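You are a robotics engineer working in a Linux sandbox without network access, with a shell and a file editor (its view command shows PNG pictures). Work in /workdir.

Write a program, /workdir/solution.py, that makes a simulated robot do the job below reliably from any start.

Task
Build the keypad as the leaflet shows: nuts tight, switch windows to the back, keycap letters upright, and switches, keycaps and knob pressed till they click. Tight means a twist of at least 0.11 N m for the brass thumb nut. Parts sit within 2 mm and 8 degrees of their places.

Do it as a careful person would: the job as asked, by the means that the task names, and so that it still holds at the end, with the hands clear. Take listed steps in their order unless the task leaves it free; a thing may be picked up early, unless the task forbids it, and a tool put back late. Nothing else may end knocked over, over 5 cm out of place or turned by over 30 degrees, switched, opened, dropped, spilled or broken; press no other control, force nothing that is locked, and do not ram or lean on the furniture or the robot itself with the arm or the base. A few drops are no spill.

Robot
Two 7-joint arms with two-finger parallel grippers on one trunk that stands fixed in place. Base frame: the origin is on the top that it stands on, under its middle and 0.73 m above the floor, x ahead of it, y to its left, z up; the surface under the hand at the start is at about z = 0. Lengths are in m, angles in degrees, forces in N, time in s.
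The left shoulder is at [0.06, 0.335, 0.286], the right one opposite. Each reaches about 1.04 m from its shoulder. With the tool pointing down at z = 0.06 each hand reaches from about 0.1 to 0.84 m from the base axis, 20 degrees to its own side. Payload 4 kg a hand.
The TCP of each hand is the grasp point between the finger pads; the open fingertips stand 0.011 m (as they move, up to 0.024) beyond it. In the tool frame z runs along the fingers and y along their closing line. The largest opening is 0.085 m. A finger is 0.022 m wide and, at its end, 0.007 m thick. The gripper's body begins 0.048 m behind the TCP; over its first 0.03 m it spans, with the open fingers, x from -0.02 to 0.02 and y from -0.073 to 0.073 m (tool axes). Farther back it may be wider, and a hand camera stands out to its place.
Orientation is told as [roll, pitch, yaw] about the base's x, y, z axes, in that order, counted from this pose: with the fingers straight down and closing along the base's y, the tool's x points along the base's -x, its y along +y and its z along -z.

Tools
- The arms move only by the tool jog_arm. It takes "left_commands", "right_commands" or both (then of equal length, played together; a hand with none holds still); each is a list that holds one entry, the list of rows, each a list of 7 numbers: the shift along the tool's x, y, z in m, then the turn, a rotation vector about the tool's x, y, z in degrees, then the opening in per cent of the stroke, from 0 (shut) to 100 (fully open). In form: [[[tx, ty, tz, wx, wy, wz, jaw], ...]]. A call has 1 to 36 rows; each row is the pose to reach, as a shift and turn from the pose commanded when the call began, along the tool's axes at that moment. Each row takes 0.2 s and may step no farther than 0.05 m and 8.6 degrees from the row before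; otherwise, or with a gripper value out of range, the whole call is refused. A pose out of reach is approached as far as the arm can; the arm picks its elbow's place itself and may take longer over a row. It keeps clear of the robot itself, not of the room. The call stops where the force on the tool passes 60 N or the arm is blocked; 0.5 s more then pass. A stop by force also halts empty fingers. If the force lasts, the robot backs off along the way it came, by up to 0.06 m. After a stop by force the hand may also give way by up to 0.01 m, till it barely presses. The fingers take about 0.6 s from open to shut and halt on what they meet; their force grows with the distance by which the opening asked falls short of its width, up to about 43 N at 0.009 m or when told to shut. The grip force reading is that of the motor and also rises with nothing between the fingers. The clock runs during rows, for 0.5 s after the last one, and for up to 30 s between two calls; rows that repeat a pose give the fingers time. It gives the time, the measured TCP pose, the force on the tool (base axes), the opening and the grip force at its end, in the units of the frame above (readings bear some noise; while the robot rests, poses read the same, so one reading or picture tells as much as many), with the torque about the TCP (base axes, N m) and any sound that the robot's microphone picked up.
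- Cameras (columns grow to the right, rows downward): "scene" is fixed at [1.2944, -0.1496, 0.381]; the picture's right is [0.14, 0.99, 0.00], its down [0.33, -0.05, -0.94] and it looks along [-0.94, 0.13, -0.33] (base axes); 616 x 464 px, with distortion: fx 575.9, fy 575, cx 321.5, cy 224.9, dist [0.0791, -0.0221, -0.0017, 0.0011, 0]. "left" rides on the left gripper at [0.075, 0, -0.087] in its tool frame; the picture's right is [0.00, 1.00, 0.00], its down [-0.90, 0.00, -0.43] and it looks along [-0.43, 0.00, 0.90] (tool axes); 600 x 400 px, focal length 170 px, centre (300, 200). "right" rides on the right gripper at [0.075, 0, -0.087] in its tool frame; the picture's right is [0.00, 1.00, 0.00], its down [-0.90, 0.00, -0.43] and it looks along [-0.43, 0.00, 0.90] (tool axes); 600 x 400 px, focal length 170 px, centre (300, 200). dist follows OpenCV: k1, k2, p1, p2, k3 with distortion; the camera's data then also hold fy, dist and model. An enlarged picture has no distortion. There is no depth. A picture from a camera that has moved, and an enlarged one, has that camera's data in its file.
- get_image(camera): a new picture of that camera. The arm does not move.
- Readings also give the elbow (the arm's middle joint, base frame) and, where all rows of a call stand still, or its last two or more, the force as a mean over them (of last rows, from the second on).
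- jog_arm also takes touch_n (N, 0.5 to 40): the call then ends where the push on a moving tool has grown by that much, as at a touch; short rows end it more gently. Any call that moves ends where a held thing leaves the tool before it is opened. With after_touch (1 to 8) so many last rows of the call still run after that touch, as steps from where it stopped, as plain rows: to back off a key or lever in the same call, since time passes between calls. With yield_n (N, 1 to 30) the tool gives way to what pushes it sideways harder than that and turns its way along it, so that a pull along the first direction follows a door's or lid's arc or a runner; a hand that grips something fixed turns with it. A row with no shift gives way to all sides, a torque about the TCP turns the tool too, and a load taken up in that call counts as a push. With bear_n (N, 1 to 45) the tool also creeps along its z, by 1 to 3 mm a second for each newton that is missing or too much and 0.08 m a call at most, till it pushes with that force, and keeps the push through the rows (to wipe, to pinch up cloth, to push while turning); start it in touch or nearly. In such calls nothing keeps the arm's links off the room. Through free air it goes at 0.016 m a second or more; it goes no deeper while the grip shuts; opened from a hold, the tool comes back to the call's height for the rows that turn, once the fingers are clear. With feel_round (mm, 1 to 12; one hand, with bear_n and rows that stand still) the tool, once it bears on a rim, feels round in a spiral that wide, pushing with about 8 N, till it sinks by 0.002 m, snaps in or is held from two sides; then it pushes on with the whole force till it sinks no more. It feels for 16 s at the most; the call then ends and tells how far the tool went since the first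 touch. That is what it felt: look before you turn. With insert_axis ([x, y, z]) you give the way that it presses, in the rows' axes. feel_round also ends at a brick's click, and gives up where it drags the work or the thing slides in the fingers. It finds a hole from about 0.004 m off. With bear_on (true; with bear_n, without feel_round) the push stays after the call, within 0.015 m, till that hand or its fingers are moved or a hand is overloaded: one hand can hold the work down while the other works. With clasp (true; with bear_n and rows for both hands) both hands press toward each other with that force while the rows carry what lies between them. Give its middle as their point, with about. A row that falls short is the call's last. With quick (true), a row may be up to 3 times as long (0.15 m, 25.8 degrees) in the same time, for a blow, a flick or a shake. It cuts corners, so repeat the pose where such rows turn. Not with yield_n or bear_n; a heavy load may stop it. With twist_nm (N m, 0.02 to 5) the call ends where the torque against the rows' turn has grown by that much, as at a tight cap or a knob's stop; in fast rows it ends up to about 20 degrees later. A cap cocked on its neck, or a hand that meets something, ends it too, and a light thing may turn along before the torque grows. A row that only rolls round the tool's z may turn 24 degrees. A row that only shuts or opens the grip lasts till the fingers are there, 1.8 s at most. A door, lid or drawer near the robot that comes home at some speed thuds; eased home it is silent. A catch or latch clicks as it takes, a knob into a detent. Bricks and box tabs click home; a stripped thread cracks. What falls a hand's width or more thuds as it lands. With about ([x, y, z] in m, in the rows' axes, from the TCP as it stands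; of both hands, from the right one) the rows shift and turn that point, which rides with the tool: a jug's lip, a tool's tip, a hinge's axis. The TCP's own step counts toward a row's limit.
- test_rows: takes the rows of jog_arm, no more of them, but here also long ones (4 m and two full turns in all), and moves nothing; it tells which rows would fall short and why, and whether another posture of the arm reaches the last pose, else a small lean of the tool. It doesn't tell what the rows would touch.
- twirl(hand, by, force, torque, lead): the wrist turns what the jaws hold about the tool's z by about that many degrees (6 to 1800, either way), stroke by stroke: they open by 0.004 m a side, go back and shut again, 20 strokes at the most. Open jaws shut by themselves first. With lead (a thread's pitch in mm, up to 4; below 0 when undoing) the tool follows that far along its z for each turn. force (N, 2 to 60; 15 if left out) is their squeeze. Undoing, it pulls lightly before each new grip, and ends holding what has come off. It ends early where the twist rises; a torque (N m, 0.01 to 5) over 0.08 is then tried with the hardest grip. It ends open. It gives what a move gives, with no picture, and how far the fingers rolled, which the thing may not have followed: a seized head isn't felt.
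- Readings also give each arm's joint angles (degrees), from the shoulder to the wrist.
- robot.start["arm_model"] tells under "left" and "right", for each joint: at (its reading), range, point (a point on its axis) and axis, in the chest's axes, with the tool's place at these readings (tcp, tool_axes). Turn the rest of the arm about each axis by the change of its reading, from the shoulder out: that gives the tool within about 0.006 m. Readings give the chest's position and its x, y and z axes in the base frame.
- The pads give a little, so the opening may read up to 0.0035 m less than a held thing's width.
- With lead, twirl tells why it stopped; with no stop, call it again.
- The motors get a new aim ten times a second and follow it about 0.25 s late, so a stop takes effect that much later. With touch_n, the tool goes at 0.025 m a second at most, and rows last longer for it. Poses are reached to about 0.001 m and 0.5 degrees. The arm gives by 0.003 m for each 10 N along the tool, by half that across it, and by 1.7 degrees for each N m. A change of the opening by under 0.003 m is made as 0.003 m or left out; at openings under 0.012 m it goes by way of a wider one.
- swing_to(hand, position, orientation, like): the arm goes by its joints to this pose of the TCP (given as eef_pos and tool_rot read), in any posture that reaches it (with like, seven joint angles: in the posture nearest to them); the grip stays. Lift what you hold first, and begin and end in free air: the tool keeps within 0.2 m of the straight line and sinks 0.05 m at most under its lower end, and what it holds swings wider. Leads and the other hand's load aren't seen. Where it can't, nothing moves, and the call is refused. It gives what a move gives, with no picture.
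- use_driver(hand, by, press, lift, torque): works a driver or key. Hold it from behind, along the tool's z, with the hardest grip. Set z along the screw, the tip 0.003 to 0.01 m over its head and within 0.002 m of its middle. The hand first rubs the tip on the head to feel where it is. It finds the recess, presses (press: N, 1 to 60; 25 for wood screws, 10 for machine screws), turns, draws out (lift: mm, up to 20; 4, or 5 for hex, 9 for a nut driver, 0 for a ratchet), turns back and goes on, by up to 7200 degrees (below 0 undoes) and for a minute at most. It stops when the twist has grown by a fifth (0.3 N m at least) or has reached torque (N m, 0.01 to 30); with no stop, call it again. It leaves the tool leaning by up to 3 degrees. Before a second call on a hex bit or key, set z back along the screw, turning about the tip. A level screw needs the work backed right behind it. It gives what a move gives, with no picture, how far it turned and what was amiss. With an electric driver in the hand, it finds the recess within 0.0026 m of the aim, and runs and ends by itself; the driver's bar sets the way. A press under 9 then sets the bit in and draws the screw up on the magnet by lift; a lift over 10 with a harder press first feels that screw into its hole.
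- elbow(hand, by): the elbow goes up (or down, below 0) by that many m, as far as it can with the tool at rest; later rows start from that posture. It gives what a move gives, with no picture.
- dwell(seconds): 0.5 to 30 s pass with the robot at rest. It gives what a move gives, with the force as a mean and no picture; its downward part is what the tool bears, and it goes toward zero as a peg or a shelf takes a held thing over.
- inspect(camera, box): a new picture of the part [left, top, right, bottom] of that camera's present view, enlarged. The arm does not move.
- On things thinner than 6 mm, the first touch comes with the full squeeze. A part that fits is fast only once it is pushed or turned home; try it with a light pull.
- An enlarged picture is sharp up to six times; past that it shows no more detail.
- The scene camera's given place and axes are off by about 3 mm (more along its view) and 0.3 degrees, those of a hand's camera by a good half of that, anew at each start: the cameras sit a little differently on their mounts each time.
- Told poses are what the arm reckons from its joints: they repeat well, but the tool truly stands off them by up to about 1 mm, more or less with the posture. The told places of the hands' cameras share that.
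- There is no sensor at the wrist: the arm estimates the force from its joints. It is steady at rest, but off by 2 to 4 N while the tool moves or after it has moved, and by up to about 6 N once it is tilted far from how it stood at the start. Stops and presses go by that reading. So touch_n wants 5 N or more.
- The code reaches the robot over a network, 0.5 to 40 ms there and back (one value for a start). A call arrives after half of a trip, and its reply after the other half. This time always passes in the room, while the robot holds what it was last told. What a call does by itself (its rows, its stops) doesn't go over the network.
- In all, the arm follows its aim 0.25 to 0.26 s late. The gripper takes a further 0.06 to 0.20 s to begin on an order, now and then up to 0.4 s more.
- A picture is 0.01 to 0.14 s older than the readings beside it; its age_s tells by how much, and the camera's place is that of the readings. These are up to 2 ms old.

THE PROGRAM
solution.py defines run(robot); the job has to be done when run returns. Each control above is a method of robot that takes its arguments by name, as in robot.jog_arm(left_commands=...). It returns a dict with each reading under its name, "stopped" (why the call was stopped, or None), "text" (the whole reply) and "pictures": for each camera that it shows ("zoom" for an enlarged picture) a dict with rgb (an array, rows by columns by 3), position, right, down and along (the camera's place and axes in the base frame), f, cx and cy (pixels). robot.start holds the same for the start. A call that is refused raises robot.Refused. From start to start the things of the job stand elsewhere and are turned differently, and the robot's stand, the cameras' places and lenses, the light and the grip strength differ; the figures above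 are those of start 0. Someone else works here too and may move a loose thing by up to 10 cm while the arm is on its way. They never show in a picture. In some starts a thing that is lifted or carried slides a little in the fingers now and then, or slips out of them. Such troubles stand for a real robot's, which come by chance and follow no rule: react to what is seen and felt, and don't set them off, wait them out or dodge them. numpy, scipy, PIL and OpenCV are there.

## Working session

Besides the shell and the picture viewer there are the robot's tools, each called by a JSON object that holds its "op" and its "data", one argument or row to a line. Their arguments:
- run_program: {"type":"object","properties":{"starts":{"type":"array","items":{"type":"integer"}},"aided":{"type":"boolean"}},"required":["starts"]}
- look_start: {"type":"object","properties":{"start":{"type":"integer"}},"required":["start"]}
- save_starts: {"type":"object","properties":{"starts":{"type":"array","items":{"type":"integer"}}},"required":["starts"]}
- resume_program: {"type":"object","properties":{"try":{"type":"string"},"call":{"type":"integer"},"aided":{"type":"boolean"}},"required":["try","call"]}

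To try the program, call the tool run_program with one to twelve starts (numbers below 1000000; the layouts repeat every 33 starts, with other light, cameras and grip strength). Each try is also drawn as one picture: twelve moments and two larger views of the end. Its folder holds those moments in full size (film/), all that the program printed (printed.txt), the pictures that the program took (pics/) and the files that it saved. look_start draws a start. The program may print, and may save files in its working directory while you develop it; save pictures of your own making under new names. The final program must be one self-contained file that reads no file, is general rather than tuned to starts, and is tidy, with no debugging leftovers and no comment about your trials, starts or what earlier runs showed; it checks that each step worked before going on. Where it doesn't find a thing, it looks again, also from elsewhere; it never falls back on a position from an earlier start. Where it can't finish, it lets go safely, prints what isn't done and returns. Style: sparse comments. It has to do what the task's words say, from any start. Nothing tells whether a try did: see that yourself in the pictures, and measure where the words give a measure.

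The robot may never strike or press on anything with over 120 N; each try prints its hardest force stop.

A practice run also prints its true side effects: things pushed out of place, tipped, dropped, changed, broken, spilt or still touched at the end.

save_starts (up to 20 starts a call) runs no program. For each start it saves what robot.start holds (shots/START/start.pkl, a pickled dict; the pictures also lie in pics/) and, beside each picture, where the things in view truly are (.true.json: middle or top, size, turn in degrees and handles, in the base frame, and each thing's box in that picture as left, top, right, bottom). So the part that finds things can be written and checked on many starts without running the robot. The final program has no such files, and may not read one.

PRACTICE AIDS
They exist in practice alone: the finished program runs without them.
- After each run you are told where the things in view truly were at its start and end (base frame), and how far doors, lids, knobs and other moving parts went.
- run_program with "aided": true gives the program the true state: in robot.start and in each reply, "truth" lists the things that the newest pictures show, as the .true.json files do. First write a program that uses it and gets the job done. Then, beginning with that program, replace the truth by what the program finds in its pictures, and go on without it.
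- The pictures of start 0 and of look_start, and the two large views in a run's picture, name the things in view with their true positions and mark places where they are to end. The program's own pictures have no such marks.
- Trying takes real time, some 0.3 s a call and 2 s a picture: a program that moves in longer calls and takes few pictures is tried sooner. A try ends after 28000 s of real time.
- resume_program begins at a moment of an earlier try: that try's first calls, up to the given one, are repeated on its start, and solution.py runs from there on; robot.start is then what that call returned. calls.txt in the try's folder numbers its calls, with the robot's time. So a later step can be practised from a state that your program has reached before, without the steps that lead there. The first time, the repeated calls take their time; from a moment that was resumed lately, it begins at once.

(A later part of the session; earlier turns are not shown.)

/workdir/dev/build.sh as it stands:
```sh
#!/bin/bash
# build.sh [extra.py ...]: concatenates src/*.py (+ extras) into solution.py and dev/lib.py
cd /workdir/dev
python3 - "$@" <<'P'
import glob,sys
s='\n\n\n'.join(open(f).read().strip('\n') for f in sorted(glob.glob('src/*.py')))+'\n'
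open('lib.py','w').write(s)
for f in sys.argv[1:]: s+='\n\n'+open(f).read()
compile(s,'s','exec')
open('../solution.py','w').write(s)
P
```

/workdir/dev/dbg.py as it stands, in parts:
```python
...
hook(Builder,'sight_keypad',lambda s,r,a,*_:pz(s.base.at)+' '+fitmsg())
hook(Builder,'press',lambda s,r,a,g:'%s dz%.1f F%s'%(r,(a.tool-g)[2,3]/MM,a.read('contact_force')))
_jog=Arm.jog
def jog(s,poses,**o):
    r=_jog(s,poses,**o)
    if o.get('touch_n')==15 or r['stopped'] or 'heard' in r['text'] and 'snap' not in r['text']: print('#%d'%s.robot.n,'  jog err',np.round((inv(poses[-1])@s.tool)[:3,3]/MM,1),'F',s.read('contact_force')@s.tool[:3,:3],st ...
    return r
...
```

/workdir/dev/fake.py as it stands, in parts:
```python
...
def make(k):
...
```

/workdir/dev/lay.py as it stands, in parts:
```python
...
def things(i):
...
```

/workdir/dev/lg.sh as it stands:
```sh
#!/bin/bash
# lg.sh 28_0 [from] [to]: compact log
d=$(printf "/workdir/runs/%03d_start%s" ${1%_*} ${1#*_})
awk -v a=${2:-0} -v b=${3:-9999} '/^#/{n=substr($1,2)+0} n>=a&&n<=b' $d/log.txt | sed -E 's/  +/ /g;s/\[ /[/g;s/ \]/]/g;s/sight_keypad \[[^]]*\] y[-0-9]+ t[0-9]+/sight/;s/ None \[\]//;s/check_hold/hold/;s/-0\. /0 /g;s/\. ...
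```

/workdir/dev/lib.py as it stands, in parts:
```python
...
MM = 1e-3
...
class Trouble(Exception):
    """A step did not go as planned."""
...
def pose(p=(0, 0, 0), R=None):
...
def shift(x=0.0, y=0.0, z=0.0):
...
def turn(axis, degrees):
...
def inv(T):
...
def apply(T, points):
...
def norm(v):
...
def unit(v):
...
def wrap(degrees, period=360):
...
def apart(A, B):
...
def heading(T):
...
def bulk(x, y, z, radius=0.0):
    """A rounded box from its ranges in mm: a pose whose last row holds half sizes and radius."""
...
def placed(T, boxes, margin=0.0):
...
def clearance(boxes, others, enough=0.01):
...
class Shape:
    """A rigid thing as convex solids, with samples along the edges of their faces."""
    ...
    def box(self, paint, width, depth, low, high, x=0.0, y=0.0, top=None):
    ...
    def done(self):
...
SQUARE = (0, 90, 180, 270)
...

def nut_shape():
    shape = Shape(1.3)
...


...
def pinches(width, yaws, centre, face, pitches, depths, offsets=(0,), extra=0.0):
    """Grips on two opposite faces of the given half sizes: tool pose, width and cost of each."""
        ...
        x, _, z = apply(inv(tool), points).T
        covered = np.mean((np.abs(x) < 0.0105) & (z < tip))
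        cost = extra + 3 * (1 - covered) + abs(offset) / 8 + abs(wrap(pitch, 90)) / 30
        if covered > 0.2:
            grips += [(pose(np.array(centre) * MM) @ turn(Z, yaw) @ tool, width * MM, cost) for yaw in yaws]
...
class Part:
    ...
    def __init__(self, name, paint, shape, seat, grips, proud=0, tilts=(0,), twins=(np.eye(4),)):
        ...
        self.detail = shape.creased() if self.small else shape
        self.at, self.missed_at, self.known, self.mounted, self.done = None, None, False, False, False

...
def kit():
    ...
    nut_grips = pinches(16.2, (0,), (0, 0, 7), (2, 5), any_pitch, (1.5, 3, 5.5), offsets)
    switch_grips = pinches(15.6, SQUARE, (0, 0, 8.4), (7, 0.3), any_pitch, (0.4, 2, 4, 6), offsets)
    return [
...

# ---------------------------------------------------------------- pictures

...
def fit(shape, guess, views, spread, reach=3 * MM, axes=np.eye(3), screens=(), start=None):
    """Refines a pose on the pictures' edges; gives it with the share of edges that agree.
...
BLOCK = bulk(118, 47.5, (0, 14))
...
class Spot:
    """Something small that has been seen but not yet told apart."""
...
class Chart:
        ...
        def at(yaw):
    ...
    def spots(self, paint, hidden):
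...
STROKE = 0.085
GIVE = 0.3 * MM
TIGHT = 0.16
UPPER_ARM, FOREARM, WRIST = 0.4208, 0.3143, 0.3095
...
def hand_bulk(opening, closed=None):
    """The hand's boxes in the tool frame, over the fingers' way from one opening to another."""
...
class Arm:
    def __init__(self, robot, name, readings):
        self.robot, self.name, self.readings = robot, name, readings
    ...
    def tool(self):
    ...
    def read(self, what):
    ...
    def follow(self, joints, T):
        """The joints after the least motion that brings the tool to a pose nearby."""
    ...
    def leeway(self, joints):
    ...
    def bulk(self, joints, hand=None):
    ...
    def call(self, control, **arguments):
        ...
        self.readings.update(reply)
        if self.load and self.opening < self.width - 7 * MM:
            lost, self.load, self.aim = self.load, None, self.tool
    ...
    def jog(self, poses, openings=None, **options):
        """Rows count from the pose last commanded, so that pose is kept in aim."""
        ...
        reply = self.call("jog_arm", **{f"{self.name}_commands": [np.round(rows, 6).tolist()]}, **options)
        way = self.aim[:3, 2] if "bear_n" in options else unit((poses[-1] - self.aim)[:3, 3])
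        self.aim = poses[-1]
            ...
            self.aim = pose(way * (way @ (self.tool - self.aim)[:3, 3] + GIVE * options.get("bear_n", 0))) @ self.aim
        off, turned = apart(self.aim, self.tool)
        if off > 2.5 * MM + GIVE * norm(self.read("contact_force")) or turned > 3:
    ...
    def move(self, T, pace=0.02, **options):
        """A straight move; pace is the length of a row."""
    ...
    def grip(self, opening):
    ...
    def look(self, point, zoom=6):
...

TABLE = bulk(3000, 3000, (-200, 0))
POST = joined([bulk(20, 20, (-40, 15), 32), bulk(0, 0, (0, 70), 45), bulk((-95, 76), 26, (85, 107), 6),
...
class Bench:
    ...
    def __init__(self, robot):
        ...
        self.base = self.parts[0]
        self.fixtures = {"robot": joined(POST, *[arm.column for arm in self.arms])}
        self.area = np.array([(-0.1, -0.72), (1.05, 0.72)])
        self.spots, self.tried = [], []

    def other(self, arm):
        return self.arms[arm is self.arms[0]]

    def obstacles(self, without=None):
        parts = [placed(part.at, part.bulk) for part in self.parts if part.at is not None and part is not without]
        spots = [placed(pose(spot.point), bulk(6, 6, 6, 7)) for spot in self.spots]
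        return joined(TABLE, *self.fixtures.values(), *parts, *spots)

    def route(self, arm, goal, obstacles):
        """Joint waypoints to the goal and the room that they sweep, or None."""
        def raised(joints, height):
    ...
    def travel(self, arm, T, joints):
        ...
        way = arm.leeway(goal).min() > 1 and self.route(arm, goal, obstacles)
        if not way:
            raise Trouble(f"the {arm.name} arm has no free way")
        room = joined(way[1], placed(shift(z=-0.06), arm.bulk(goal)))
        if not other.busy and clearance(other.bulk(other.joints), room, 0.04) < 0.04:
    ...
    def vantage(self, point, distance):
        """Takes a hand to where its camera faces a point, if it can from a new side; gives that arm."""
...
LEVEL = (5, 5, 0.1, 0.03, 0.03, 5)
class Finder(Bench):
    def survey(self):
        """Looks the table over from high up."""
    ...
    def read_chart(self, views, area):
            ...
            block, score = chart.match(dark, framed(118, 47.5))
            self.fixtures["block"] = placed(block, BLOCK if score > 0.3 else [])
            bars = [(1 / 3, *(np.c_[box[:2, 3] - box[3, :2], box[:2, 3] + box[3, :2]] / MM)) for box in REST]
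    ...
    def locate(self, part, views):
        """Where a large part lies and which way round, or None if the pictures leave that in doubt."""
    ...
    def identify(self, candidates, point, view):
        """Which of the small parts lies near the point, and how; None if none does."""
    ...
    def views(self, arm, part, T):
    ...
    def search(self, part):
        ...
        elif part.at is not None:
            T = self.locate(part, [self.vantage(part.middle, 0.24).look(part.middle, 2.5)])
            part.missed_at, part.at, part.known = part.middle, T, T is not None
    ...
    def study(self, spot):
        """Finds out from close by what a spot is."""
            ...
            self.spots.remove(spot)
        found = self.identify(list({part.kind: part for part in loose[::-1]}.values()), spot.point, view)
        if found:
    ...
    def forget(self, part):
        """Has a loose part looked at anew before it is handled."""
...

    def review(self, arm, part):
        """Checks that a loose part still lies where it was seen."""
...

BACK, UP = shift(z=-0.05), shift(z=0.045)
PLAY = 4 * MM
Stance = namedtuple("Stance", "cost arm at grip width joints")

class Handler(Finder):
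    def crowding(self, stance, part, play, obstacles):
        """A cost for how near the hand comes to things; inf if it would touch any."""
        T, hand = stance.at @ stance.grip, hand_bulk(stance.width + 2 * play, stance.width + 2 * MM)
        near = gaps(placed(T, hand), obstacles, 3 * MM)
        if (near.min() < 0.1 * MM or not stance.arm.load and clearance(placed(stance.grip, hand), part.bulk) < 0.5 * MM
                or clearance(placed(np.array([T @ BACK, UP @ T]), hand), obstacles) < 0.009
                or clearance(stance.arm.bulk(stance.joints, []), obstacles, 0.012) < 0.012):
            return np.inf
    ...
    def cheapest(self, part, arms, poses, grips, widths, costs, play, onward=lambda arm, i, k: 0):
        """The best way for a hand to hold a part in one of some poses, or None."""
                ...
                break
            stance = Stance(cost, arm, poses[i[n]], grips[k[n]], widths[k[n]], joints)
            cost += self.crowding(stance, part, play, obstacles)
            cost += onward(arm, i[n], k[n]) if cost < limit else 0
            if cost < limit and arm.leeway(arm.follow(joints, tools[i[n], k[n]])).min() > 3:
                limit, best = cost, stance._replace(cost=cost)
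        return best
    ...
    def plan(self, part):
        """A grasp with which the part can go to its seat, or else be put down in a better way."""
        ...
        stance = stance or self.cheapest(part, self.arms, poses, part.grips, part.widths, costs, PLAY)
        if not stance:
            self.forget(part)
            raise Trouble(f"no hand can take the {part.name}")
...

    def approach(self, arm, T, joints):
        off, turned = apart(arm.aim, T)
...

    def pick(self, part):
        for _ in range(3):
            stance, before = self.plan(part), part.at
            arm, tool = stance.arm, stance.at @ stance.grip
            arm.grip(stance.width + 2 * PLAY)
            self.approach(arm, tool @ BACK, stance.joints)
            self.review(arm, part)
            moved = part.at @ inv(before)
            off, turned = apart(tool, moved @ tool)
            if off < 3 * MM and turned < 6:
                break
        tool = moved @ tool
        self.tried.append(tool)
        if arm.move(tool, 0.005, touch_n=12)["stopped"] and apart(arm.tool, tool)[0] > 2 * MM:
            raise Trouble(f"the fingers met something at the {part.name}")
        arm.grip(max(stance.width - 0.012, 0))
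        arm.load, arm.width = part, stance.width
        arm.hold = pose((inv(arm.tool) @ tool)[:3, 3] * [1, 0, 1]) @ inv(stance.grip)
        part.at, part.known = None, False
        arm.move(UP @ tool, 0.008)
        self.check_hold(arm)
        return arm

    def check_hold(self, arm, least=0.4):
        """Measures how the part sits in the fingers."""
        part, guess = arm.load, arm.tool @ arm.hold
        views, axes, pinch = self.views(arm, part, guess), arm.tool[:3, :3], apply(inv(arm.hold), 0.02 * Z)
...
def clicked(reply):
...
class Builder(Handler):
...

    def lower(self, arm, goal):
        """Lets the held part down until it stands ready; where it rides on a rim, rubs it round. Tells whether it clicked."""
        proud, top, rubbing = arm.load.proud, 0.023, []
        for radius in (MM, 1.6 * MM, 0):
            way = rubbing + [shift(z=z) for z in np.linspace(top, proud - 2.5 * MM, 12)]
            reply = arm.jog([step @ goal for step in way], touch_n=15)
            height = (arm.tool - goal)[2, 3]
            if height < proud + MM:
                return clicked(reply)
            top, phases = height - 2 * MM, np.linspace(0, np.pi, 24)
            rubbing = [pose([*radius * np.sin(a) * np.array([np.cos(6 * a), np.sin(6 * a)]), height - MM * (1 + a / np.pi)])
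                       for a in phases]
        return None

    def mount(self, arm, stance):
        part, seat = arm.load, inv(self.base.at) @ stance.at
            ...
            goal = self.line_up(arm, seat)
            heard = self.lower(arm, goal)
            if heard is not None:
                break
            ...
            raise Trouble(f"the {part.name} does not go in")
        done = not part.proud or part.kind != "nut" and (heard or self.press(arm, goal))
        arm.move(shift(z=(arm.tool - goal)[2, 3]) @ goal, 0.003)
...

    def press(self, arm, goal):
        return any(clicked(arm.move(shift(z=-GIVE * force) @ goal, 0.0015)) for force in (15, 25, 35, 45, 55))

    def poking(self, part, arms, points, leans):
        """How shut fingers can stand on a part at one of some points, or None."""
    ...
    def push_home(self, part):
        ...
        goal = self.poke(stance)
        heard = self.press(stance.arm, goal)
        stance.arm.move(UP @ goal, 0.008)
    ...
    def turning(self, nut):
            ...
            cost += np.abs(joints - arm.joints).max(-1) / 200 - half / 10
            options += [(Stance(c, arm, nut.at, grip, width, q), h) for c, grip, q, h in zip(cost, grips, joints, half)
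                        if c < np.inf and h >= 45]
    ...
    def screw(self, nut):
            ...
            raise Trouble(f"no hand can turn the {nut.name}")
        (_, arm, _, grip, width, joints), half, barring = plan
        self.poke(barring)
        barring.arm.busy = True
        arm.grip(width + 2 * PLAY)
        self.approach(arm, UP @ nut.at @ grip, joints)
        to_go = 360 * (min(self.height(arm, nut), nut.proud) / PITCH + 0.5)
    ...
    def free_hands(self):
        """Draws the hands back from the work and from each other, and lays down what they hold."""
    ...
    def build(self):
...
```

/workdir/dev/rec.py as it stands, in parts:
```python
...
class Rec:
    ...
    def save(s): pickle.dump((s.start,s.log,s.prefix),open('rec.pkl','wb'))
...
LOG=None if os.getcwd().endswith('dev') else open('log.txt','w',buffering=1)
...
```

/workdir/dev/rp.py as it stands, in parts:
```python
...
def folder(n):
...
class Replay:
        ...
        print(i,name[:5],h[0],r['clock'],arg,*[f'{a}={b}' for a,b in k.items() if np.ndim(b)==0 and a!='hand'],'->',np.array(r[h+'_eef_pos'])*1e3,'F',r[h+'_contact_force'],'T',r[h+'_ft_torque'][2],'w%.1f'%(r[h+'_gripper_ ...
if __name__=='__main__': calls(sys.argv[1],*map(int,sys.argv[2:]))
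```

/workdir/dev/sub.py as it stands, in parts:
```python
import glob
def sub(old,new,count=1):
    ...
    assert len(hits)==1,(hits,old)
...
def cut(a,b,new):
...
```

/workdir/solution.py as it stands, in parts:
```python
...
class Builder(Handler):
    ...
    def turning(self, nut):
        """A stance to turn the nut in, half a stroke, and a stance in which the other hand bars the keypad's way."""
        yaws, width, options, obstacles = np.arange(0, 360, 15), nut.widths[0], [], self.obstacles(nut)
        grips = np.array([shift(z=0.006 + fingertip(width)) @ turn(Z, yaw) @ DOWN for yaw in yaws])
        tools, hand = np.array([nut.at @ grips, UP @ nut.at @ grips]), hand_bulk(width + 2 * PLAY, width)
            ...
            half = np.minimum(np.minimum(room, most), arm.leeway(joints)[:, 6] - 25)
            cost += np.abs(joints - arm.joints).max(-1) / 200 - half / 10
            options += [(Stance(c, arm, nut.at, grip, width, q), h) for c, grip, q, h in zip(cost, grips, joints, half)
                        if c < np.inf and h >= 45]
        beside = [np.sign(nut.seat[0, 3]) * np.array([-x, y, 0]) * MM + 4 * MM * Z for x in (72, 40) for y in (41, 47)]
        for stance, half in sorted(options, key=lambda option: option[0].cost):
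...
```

View /tmp/m.png

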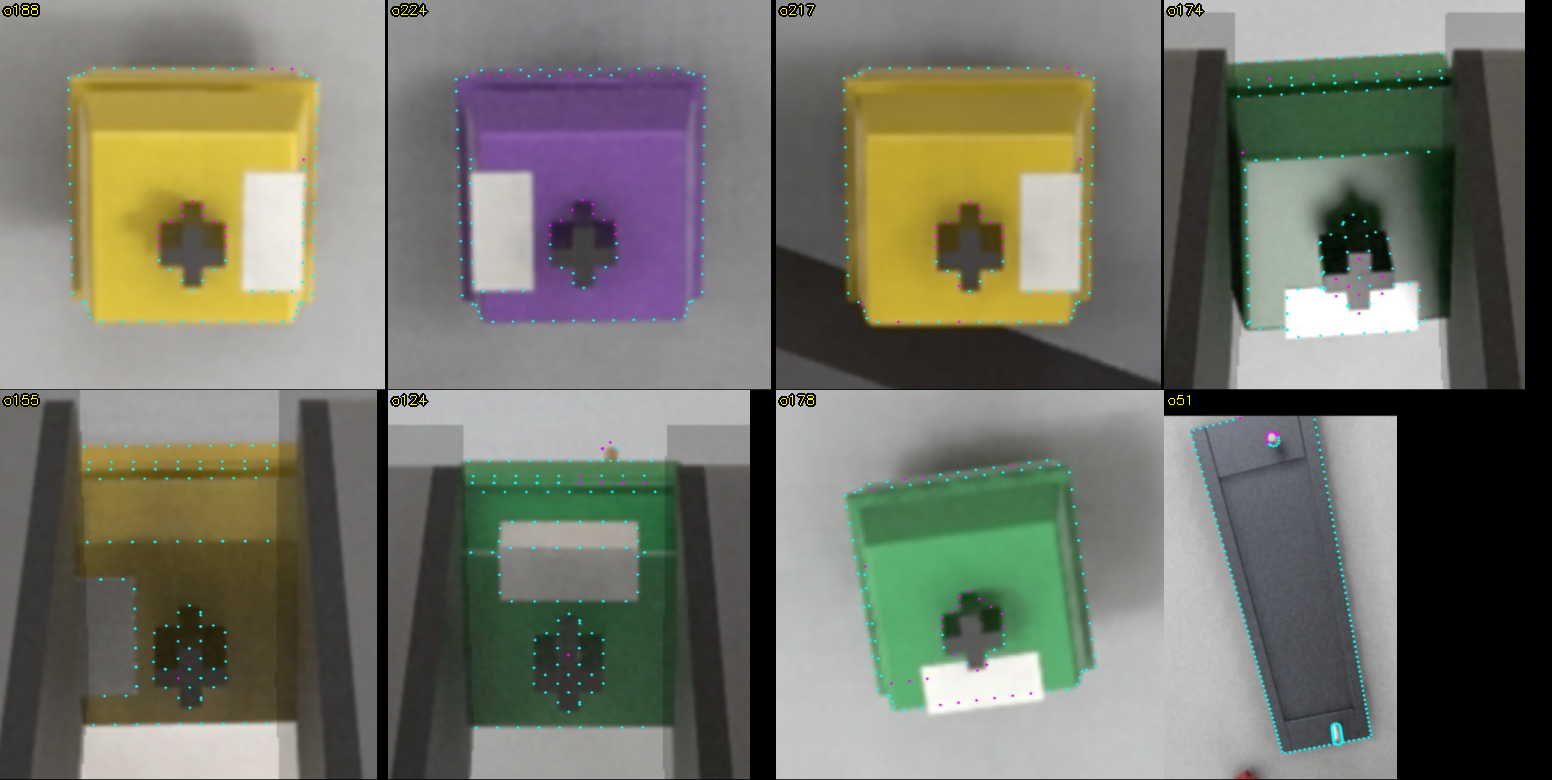

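```bash
cd /workdir/dev; cat > st.py <<'E'
"""st.py 28_1 [call] ...: replays runs/NNN's own code (snap/NNN.py) and stores the state; load() rebuilds it with lib"""
from rp import *
def dump(n,stop=None):
    g={};exec(compile(open('/workdir/dev/snap/%s.py'%n.split('_')[0]).read(),'snap','exec'),g);g['overlay']=lambda *a:0;g['print']=lambda *a,**k:0;g['LIMIT']=1e9
    R=Replay(n);R.log=R.log[:stop];B=g['Builder'](g['Rec'](R));g['Builder']=lambda r:B;g['Rec'].save=lambda s:0;cwd=os.getcwd;os.getcwd=lambda:folder(n)
    try: g['run'](R)
    except End as e: print(n,'END',e)
    os.getcwd=cwd
    S=dict(start=R.start,readings={k:v for k,v in B.arms[0].readings.items() if k!='pictures'},fixtures=B.fixtures,area=B.area,tried=B.tried,spots=[vars(s) for s in B.spots],
      parts=[{k:getattr(p,k) for k in('at','missed_at','known','mounted','done')} for p in B.parts],
      arms=[{**{k:getattr(a,k) for k in('mount','white','aim','asked','busy','hold','width')},'load':a.load and B.parts.index(a.load)} for a in B.arms])
    pickle.dump(S,open('/tmp/st_%s.pkl'%n,'wb'))
def load(n):
    import lib
    S=pickle.load(open('/tmp/st_%s.pkl'%n,'rb'));B=lib.Builder(Replay(n));B.arms[0].readings.update(S['readings']);B.fixtures,B.area,B.tried=S['fixtures'],S['area'],S['tried'];B.spots=[lib.Spot(**s) for s in S['spots']]
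    for p,d in zip(B.parts,S['parts']): vars(p).update(d)
    for a,d in zip(B.arms,S['arms']): vars(a).update(d);a.load=None if d['load'] is None else B.parts[d['load']]
    B.P={p.name:p for p in B.parts};return B
if __name__=='__main__':
    from multiprocessing import Pool
    Pool(2).starmap(dump,[(a.split(':')[0],int(a.split(':')[1]) if ':' in a else None) for a in sys.argv[1:]])
E
mkdir -p snap; cp ../solution.py snap/28.py; OMP_NUM_THREADS=1 python3 - 28_0 28_1 28_13 28_28 < st.py; cat > /tmp/a.py <<'E'
from st import *
from lib import *
from lay import things
B=load('28_1');p=B.P['green switch'];print([(s.paint,(s.point*1e3).round(),round(float(s.strength),2)) for s in B.spots if norm(s.point-p.missed_at)<.09])
for n in ('28_0','28_1','28_13','28_28'):
  B=load(n);b=B.fixtures['block'];r=B.fixtures['rest'];print(n,'block',b[0,:2,3]*1e3,heading(b[0]),'rest',r[2,:2,3]*1e3,heading(r[2]),[(t['centre'][:2],t['yaw'],t['size']) for t in things(int(n[3:])) if t['name'] in('black parts block','board rest')])
for n,name in (('28_0','yellow switch'),('28_28','purple switch')):
    B=load(n);s=B.plan(B.P[name]);a=s.arm;T=s.at@s.grip@BACK;q=a.follow(s.joints,T);ob=B.obstacles()
    print(n,a.joints,q,a.tool[:3,3],a.tool[:3,2],T[:3,3],T[:3,2],clearance(a.bulk(q),ob,.05),clearance(a.bulk(a.joints),ob,.05))
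E
python3 - < /tmp/a.py; bash lg.sh 28_13 89 128 | grep sight
```

```text
[('yellow', array([523.,  10.,   8.]), 0.78), ('yellow', array([468.,  -7.,   8.]), 0.75), ('yellow', array([498., -87.,   8.]), 0.75), ('metal', array([588., -12.,  13.]), 0.61), ('metal', array([545., -50.,  13.]), 0.36), ('green', array([544., -35.,   9.]), 9.0)]
28_0 block [747.5   5. ] 0.0 rest [200. -10.] 12.0 []
28_1 block [292.5  -4.9] 3.0000000000000004 rest [795.  -27.4] 177.0 []
28_13 block [ 287.5 -185. ] 85.0 rest [390. 300.] 98.0 []
28_28 block [ 307.5 -145. ] 88.0 rest [425.  327.5] 116.00000000000001 []
28_0 [ 25.  -20.    0.  100.    0.1  50.   47.5] [ 83.74  41.61  -3.33 109.59  50.8   48.69  38.65] [ 0.42 -0.16  0.54] [ 0.69  0.32 -0.64] [0.26 0.06 0.07] [ 0.54 -0.13 -0.83] 0.0031289827088675573 0.042064185493064336
28_28 [ 15.7   0.    3.6  84.9   0.1  60.2 -12.8] [  85.23   42.68   26.77  107.62   22.26   33.92 -106.82] [0.54 0.23 0.48] [ 0.56 -0.12 -0.82] [ 0.37 -0.02  0.07] [ 0.46  0.2  -0.87] -0.0004394196978550896 0.0420113915150832
#96 t127/172 sight ag0.94 d[0.8 -0.9 0] r[0 0 0] 
#110 t151/225 sight ag0.95 d[-1.1 -1.6 0.2] r[0 0 -0.2] 
#124 t177/270 sight ag0.95 d[-1.2 -2 -0.3] r[0 0 -0.3] 
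```

```bash
cd /workdir/dev; cat lay.py | head -20; cat > /tmp/a.py <<'E'
import glob,json
S={}
for f in glob.glob('/workdir/shots/*/pics/*.true.json'):
    d=json.load(open(f));d=d if isinstance(d,list) else d.get('things',d)
    for t in d:
        if 'block' in t['name'] or 'rest' in t['name']: S[int(f.split('/')[3]),t['name']]=(t['centre'][:2],t['yaw'],t['size'])
for k in sorted(S): print(k,S[k])
E
python3 - < /tmp/a.py | cut -c1-110 | awk 'NR<=6 || /block/' | head -30; rm -f /tmp/m.png; python3 mont.py 2 560 ../start0/pics/000_scene.png $(ls ../runs/028_start13/pics/*zoom.png | tail -1)
```

```text
import pickle,json,cv2,numpy as np
def things(i):
    th={}
    for c in ['scene','left','right']:
        for t in json.load(open(f'/workdir/shots/{i}/pics/000_{c}.true.json'))['things']:
            th[(t['name'],tuple(t['centre']))]=t
    return list(th.values())
if __name__=='__main__':
  ims=[]
  for i in range(33):
    T=things(i); s=pickle.load(open(f'shots/{i}/start.pkl','rb'))
    print(i,len(T),'|',[(t['name'].replace('keypad ','').replace('key ',''),t['tilt'],t['centre']) for t in T if t['tilt']>1 or (t['foot_top_z'][0]>0.002 and 'plate' not in t['name']) or ('plate' in t['name'] and t['foot_top_z'][0]<0.015)], set(t['name'] for t in T)-set(t['name'] for t in things(0)))
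    im=np.full((500,600,3),255,np.uint8);S=450
    P=lambda x,y:(int(300-y*S),int(450-x*S))
    for p in [(0,0),(.06,.33),(.06,-.33)]: cv2.circle(im,P(*p),int(.047*S),(150,150,150),-1)
    for h in ['left','right']: cv2.drawMarker(im,P(*s[h+'_eef_pos'][:2]),(0,0,0))
    col={'yellow':(0,200,220),'red':(0,0,255),'green':(0,180,0),'blue':(255,0,0),'purple':(200,0,160),'brass':(0,110,160),'volume':(128,128,128)}
    for t in T:
        c=col.get(t['name'].split()[0],(0,0,0))
        if 'circuit' in t['name']: c=(0,140,0)
(5, 'board rest') ([0.375, 0.161], -85.0, [0.108, 0.144, 0.016])
(32, 'board rest') ([0.327, 0.271], -80.0, [0.108, 0.144, 0.016])
```

View /tmp/m.png

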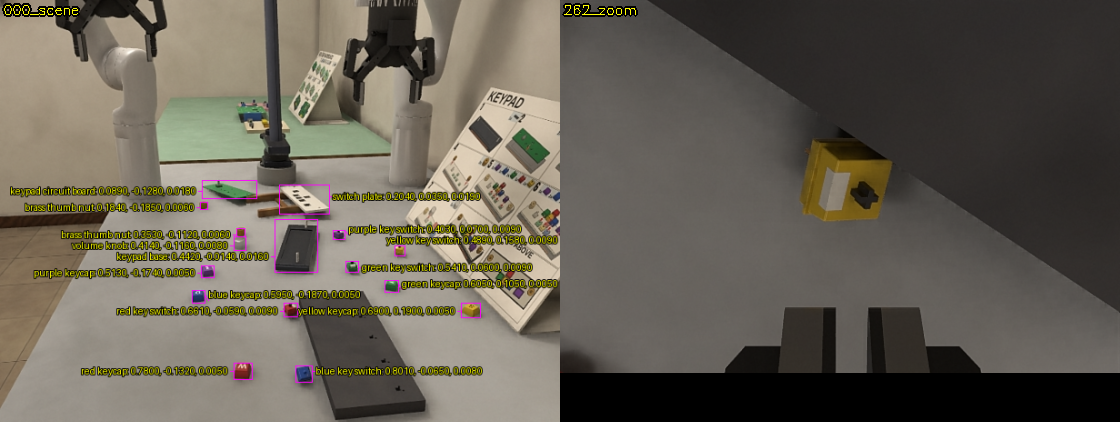

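```bash
cd /workdir/dev && cat > /tmp/e.py <<'E'
from sub import *
# block
sub('''def nut_shape():''','''def block_shape():
    shape = Shape(3.1)
    shape.box("dark", 236, 95, 0, 14)
    shape.above(13)
    return shape.done()


def nut_shape():''')
sub('''            self.fixtures["block"] = placed(block, BLOCK if score > 0.3 else [])''','''            self.fixtures["block"] = placed(fit(block_shape(), block, views, LEVEL, 8 * MM)[0], BLOCK if score > 0.3 else [])''')
sub('''    switch_grips = pinches(15.6, SQUARE, (0, 0, 8.4), (7, 0.3), any_pitch, (0.4, 2, 4, 6), offsets)''',
'''    switch_grips = (pinches(15.6, SQUARE, (0, 0, 11), (6, 1.5), (0,), (2.2,), offsets)
                    + pinches(15.6, SQUARE, (0, 0, 8.4), (7, 0.3), any_pitch, (2, 4, 6), offsets))''')
sub('''        covered = np.mean((np.abs(x) < 0.0105) & (z < tip))
        cost = extra + 3 * (1 - covered) + abs(offset) / 8 + abs(wrap(pitch, 90)) / 30
        if covered > 0.2:''','''        held = np.mean((np.abs(x) < 0.0105) & (z < tip))
        cost = extra + 3 * (1 - held) + abs(offset) / 8 + abs(wrap(pitch, 90)) / 30
        if held > 0.2:''')
# arm
sub('''GIVE = 0.3 * MM
''','''GIVE = 0.6 * MM
''')
sub('''        if self.load and self.opening < self.width - 7 * MM:''','''        if self.load and (self.opening < 0.4 * self.width or "left the tool" in reply["text"]):''')
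cut('''        way = self.aim[:3, 2] if "bear_n"''','''        off, turned = apart(self.aim, self.tool)''','''        way, self.aim = unit((poses[-1] - self.aim)[:3, 3]), poses[-1]
        if reply["stopped"]:
            self.aim = pose(way * (way @ (self.tool - self.aim)[:3, 3])) @ self.aim
''')
# spots
sub('''        spots = [placed(pose(spot.point), bulk(6, 6, 6, 7)) for spot in self.spots]''','''        spots = [placed(pose(spot.point), bulk(6, 6, 6, 7)) for spot in self.spots if spot.strength > 0.4]''')
sub('''            T = self.locate(part, [self.vantage(part.middle, 0.24).look(part.middle, 2.5)])''','''            T = self.locate(part, self.views(self.vantage(part.middle, 0.24), part, part.at)[::2])''')
# planning
sub('''                or clearance(placed(np.array([T @ BACK, UP @ T]), hand), obstacles) < 0.009
                or clearance(stance.arm.bulk(stance.joints, []), obstacles, 0.012) < 0.012):''','''                or clearance(placed(np.array([T @ BACK, UP @ T]), hand), obstacles) < 0.009
                or clearance(stance.arm.bulk(stance.joints, []), obstacles) < 0.01):''')
sub('''            if cost < limit and arm.leeway(arm.follow(joints, tools[i[n], k[n]])).min() > 3:
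                limit, best = cost, stance._replace(cost=cost)''','''            if cost < limit:
                T = tools[i[n], k[n]]
                path = np.array([arm.follow(joints, each) for each in (T, T @ BACK, UP @ T)])
                if arm.leeway(path).min() > 3 and clearance(arm.bulk(path, []), obstacles) >= 0.01:
                    limit, best = cost, stance._replace(cost=cost)''')
cut('''        if not stance:
            self.forget(part)''','''    def approach''','''        return stance or part.small and self.snatching(part)

    def snatching(self, part):
        """Any grasp that gets a small part out of a tight place, whichever way its faces look."""
        corners, options = apply(part.at, part.shape.corners), []
        for yaw in range(0, 360, 15):
            outline = apply(turn(Z, -yaw), corners)
            middle, (_, width, _) = (outline.min(0) + outline.max(0)) / 2, np.ptp(outline, axis=0)
            options += [(inv(part.at) @ turn(Z, yaw) @ grip, width, cost + 200 * width) for grip, _, cost in pinches(
                width / MM, (0,), middle / MM, (6, 3), range(-60, 61, 20), (1, 4), (0, -5, 5, -9, 9))]
        return self.cheapest(part, self.arms, part.at[None], *map(np.array, zip(*options)), 2 * MM)

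''')
sub('''Stance = namedtuple("Stance", "cost arm at grip width joints")''','''Stance = namedtuple("Stance", "cost arm at grip width play joints")''')
sub('''    def crowding(self, stance, part, play, obstacles):''','''    def crowding(self, stance, part, obstacles):''')
sub('''hand_bulk(stance.width + 2 * play, stance.width + 2 * MM)''','''hand_bulk(stance.width + 2 * stance.play, stance.width + 2 * MM)''')
sub('''widths[k[n]], joints)
            cost += self.crowding(stance, part, play, obstacles)''','''widths[k[n]], play, joints)
            cost += self.crowding(stance, part, obstacles)''')
sub('''Stance(c, arm, nut.at, grip, width, q)''','''Stance(c, arm, nut.at, grip, width, PLAY, q)''')
sub('''(_, arm, _, grip, width, joints), half, barring = plan''','''(_, arm, _, grip, width, play, joints), half, barring = plan''')
sub('''        arm.grip(width + 2 * PLAY)
        self.approach(arm, UP @ nut.at''','''        arm.grip(width + 2 * play)
        self.approach(arm, UP @ nut.at''')
cut('''    def pick(self, part):''','''        arm.load, arm.width = part''','''    def pick(self, part):
        for spot in [spot for spot in self.spots if norm(spot.point - part.middle) < 0.04 and spot.strength > 0.4]:
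            if spot in self.spots:
                self.study(spot)
        for _ in range(3):
            stance, before = self.plan(part), part.at
            if not stance:
                self.forget(part)
                raise Trouble(f"no hand can take the {part.name}")
            arm, tool = stance.arm, stance.at @ stance.grip
            arm.grip(stance.width + 2 * stance.play)
            self.approach(arm, tool @ BACK, stance.joints)
            self.review(arm, part)
            moved = part.at @ inv(before)
            off, turned = apart(tool, moved @ tool)
            if off < 3 * MM and turned < 6:
                break
        tool = moved @ tool
        arm.move(tool, 0.005, touch_n=12)
        if apart(arm.tool, tool)[0] > 2.5 * MM:
            self.tried += [tool] * 3
            self.forget(part)
            raise Trouble(f"the fingers met something at the {part.name}")
        self.tried.append(tool)
        arm.grip(0)
''')
sub('''        if not way:
            raise Trouble(f"the {arm.name} arm has no free way")''','''        if not way:
            self.tried += [T, T @ inv(BACK), inv(UP) @ T] * 3
            raise Trouble(f"the {arm.name} arm has no free way")''')
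sub('''BACK, UP = shift(z=-0.05), shift(z=0.045)
''','')
sub('''TABLE = bulk(''','''BACK, UP = shift(z=-0.05), shift(z=0.045)
TABLE = bulk(''')
# insertion
cut('''    def lower(self, arm, goal):''','''    def mount''','''    def lower(self, arm, goal):
        """Lets the held part down, rubbing it round if it rides on a rim. Gives the last reply, or None if it stays up."""
        part, top, rubbing = arm.load, 0.023, []
        for radius in (MM, 1.6 * MM, 0):
            reply = arm.jog(rubbing + [shift(z=z) @ goal for z in np.linspace(top, part.proud - 2.5 * MM, 12)], touch_n=15)
            height = (arm.tool - goal)[2, 3]
            if height < part.proud + MM:
                return reply
            above, top = (height - MM, height - 2 * MM) if part.small else (0.018, 0.011)
            rubbing = [shift(r * np.cos(6 * a), r * np.sin(6 * a), z) @ goal @ turn(Z, 500 * r * np.sin(4 * a))
                       for a, z in np.linspace((0, above), (np.pi, top), 24) for r in [radius * np.sin(a)]]
            arm.move(rubbing[0], 0.008)
        return None

''')
sub('''            heard = self.lower(arm, goal)
            if heard is not None:''','''            reply = self.lower(arm, goal)
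            if reply:''')
sub('''(heard or self.press(arm, goal))''','''(clicked(reply) or self.press(arm))''')
cut('''    def press(self, arm, goal):''','''    def poking''','''    def press(self, arm):
        """Pushes down ever harder; tells whether something clicked."""
        for _ in range(8):
            if clicked(arm.move(shift(z=-3.5 * MM) @ arm.aim, 0.002)):
                return True
            if arm.read("contact_force")[2] > 46:
                break
        return False

''')
sub('''self.press(stance.arm, goal)''','''self.press(stance.arm)''')
cut('''            self.tried = []
            for _ in range(5):''',None,'''            self.tried = []
            for _ in range(12):
                try:
                    self.free_hands()
                    self.advance(part)
                except (Trouble, self.robot.Refused) as trouble:
                    print(f"{part.name}: {trouble}")
                if part.done:
                    break
            else:
                return
''')
sub('''        found = self.identify(list({part.kind: part for part in loose[::-1]}.values()), spot.point, view)''','''        found = loose and self.identify(list({part.kind: part for part in loose[::-1]}.values()), spot.point, view)''')
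E
python3 - < /tmp/e.py; python3 - <<'E'
s=open('dbg.py').read()
s=s.replace("def jog(s,poses,**o):\n    r=_jog(s,poses,**o)","def jog(s,poses,*x,**o):\n    r=_jog(s,poses,*x,**o)").replace("lambda s,r,a,g:'%s dz%.1f F%s'%(r,(a.tool-g)[2,3]/MM,a.read('contact_force'))","lambda s,r,a:'%s F%s'%(r,a.read('contact_force'))")
s=s.replace("if o.get('touch_n')==15 or","if o.get('touch_n')==15 and s.load or")
s+='''_call=Arm.call
def call(s,*a,**k):
    try: return _call(s,*a,**k)
    except Trouble: print('#%d'%s.robot.n,'LOST in',a[0],'w%.1f'%(s.opening/MM),'z%.0f'%(s.tool[2,3]/MM),'left the tool' in s.readings['text']);raise
Arm.call=call
'''
open('dbg.py','w').write(s)
s=open('fake.py').read().replace("    def review(","    def study(s,sp): s.spots.remove(sp)\n    def review(");open('fake.py','w').write(s)
E
cat > e.py <<'E'
def run(robot):
    B=Builder(Rec(robot))
    if os.getcwd().split('start')[-1] in ('0','1','13','28'):
        adv=B.advance
        def advance(p):
            if p.kind=='nut': p.done=True;p.detail=Shape(0)
            else: adv(p)
        B.advance=advance
    try: B.build()
    except (Exception,TimeUp): traceback.print_exc(limit=-3,file=LOG)
    finally:
        print('NOT DONE',[p.name for p in B.parts if not p.done][:2]);B.robot.save()
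E
bash build.sh rec.py dbg.py e.py; cat > /tmp/a.py <<'E'
from rp import *
from lib import *
import lib
for n in ('28_13','28_30','28_0','28_28'):
    B=Builder(Replay(n));f=lib.fit
    def g(sh,T,*a,**k):
        r=f(sh,T,*a,**k)
        if sh.half[0]>.1: print(n,T[:2,3]*1e3,heading(T),r[0][:2,3]*1e3,heading(r[0]),r[1])
        return r
    lib.fit=g;B.survey();lib.fit=f;print([(s.paint[0],round(float(s.strength),2)) for s in B.spots])
E
(OMP_NUM_THREADS=1 python3 - < /tmp/a.py; OMP_NUM_THREADS=1 timeout 500 python3 - < fake.py)
```

```text
28_13 [ 287.5 -185. ] 85.0 [ 284.87 -186.39] 85.22907705719629 0.8041349292709467
[('g', 0.72), ('g', 0.67), ('y', 0.82), ('y', 0.82), ('y', 0.81), ('y', 0.77), ('b', 0.78), ('b', 0.71), ('r', 0.77), ('r', 0.76), ('p', 0.7), ('p', 0.69), ('m', 0.95), ('m', 0.35), ('m', 0.34)]
28_30 [257.5 -25. ] 7.0 [256.12 -23.4 ] 6.834687479665788 0.9723018147086915
[('g', 0.78), ('g', 0.63), ('y', 0.83), ('y', 0.82), ('y', 0.82), ('y', 0.79), ('b', 0.72), ('b', 0.7), ('r', 0.71), ('r', 0.64), ('p', 0.65), ('p', 0.51), ('m', 0.98)]
28_0 [747.5   5. ] 0.0 [750.5    4.94] 0.08819624719980684 0.6344086021505376
[('g', 0.74), ('g', 0.72), ('g', 0.49), ('g', 0.47), ('y', 0.82), ('y', 0.82), ('y', 0.79), ('y', 0.74), ('b', 0.8), ('b', 0.69), ('r', 0.79), ('r', 0.72), ('p', 0.7), ('p', 0.65), ('m', 0.97)]
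28_28 [ 307.5 -145. ] 88.0 [ 304.63 -146.52] 87.42006666199103 0.8781725888324873
[('g', 0.7), ('g', 0.7), ('y', 0.83), ('y', 0.82), ('y', 0.81), ('y', 0.74), ('y', 0.36), ('y', 0.3), ('b', 0.71), ('b', 0.69), ('r', 0.61), ('r', 0.61), ('p', 0.76), ('p', 0.67), ('m', 0.95)]
0 cpu10 sw338 [] ['blue swit p100>t104', 'blue swit p80>t15', 'red keyca p10>t0']
1 cpu12 sw258 [] ['blue keyc p170>t105', 'blue keyc p80>t15']
2 cpu10 sw277 [] ['left nut p20>t0']
3 cpu15 sw302 [] ['base p0>t0', 'blue swit p10>t0', 'knob p30>t0']
4 cpu38 sw361 [] ['base p0>t0', 'right nut p50>t0', 'yellow sw p120>t104', 'yellow sw p80>t30', 'red switc p60>t15', 'yellow ke p30>t0']
```

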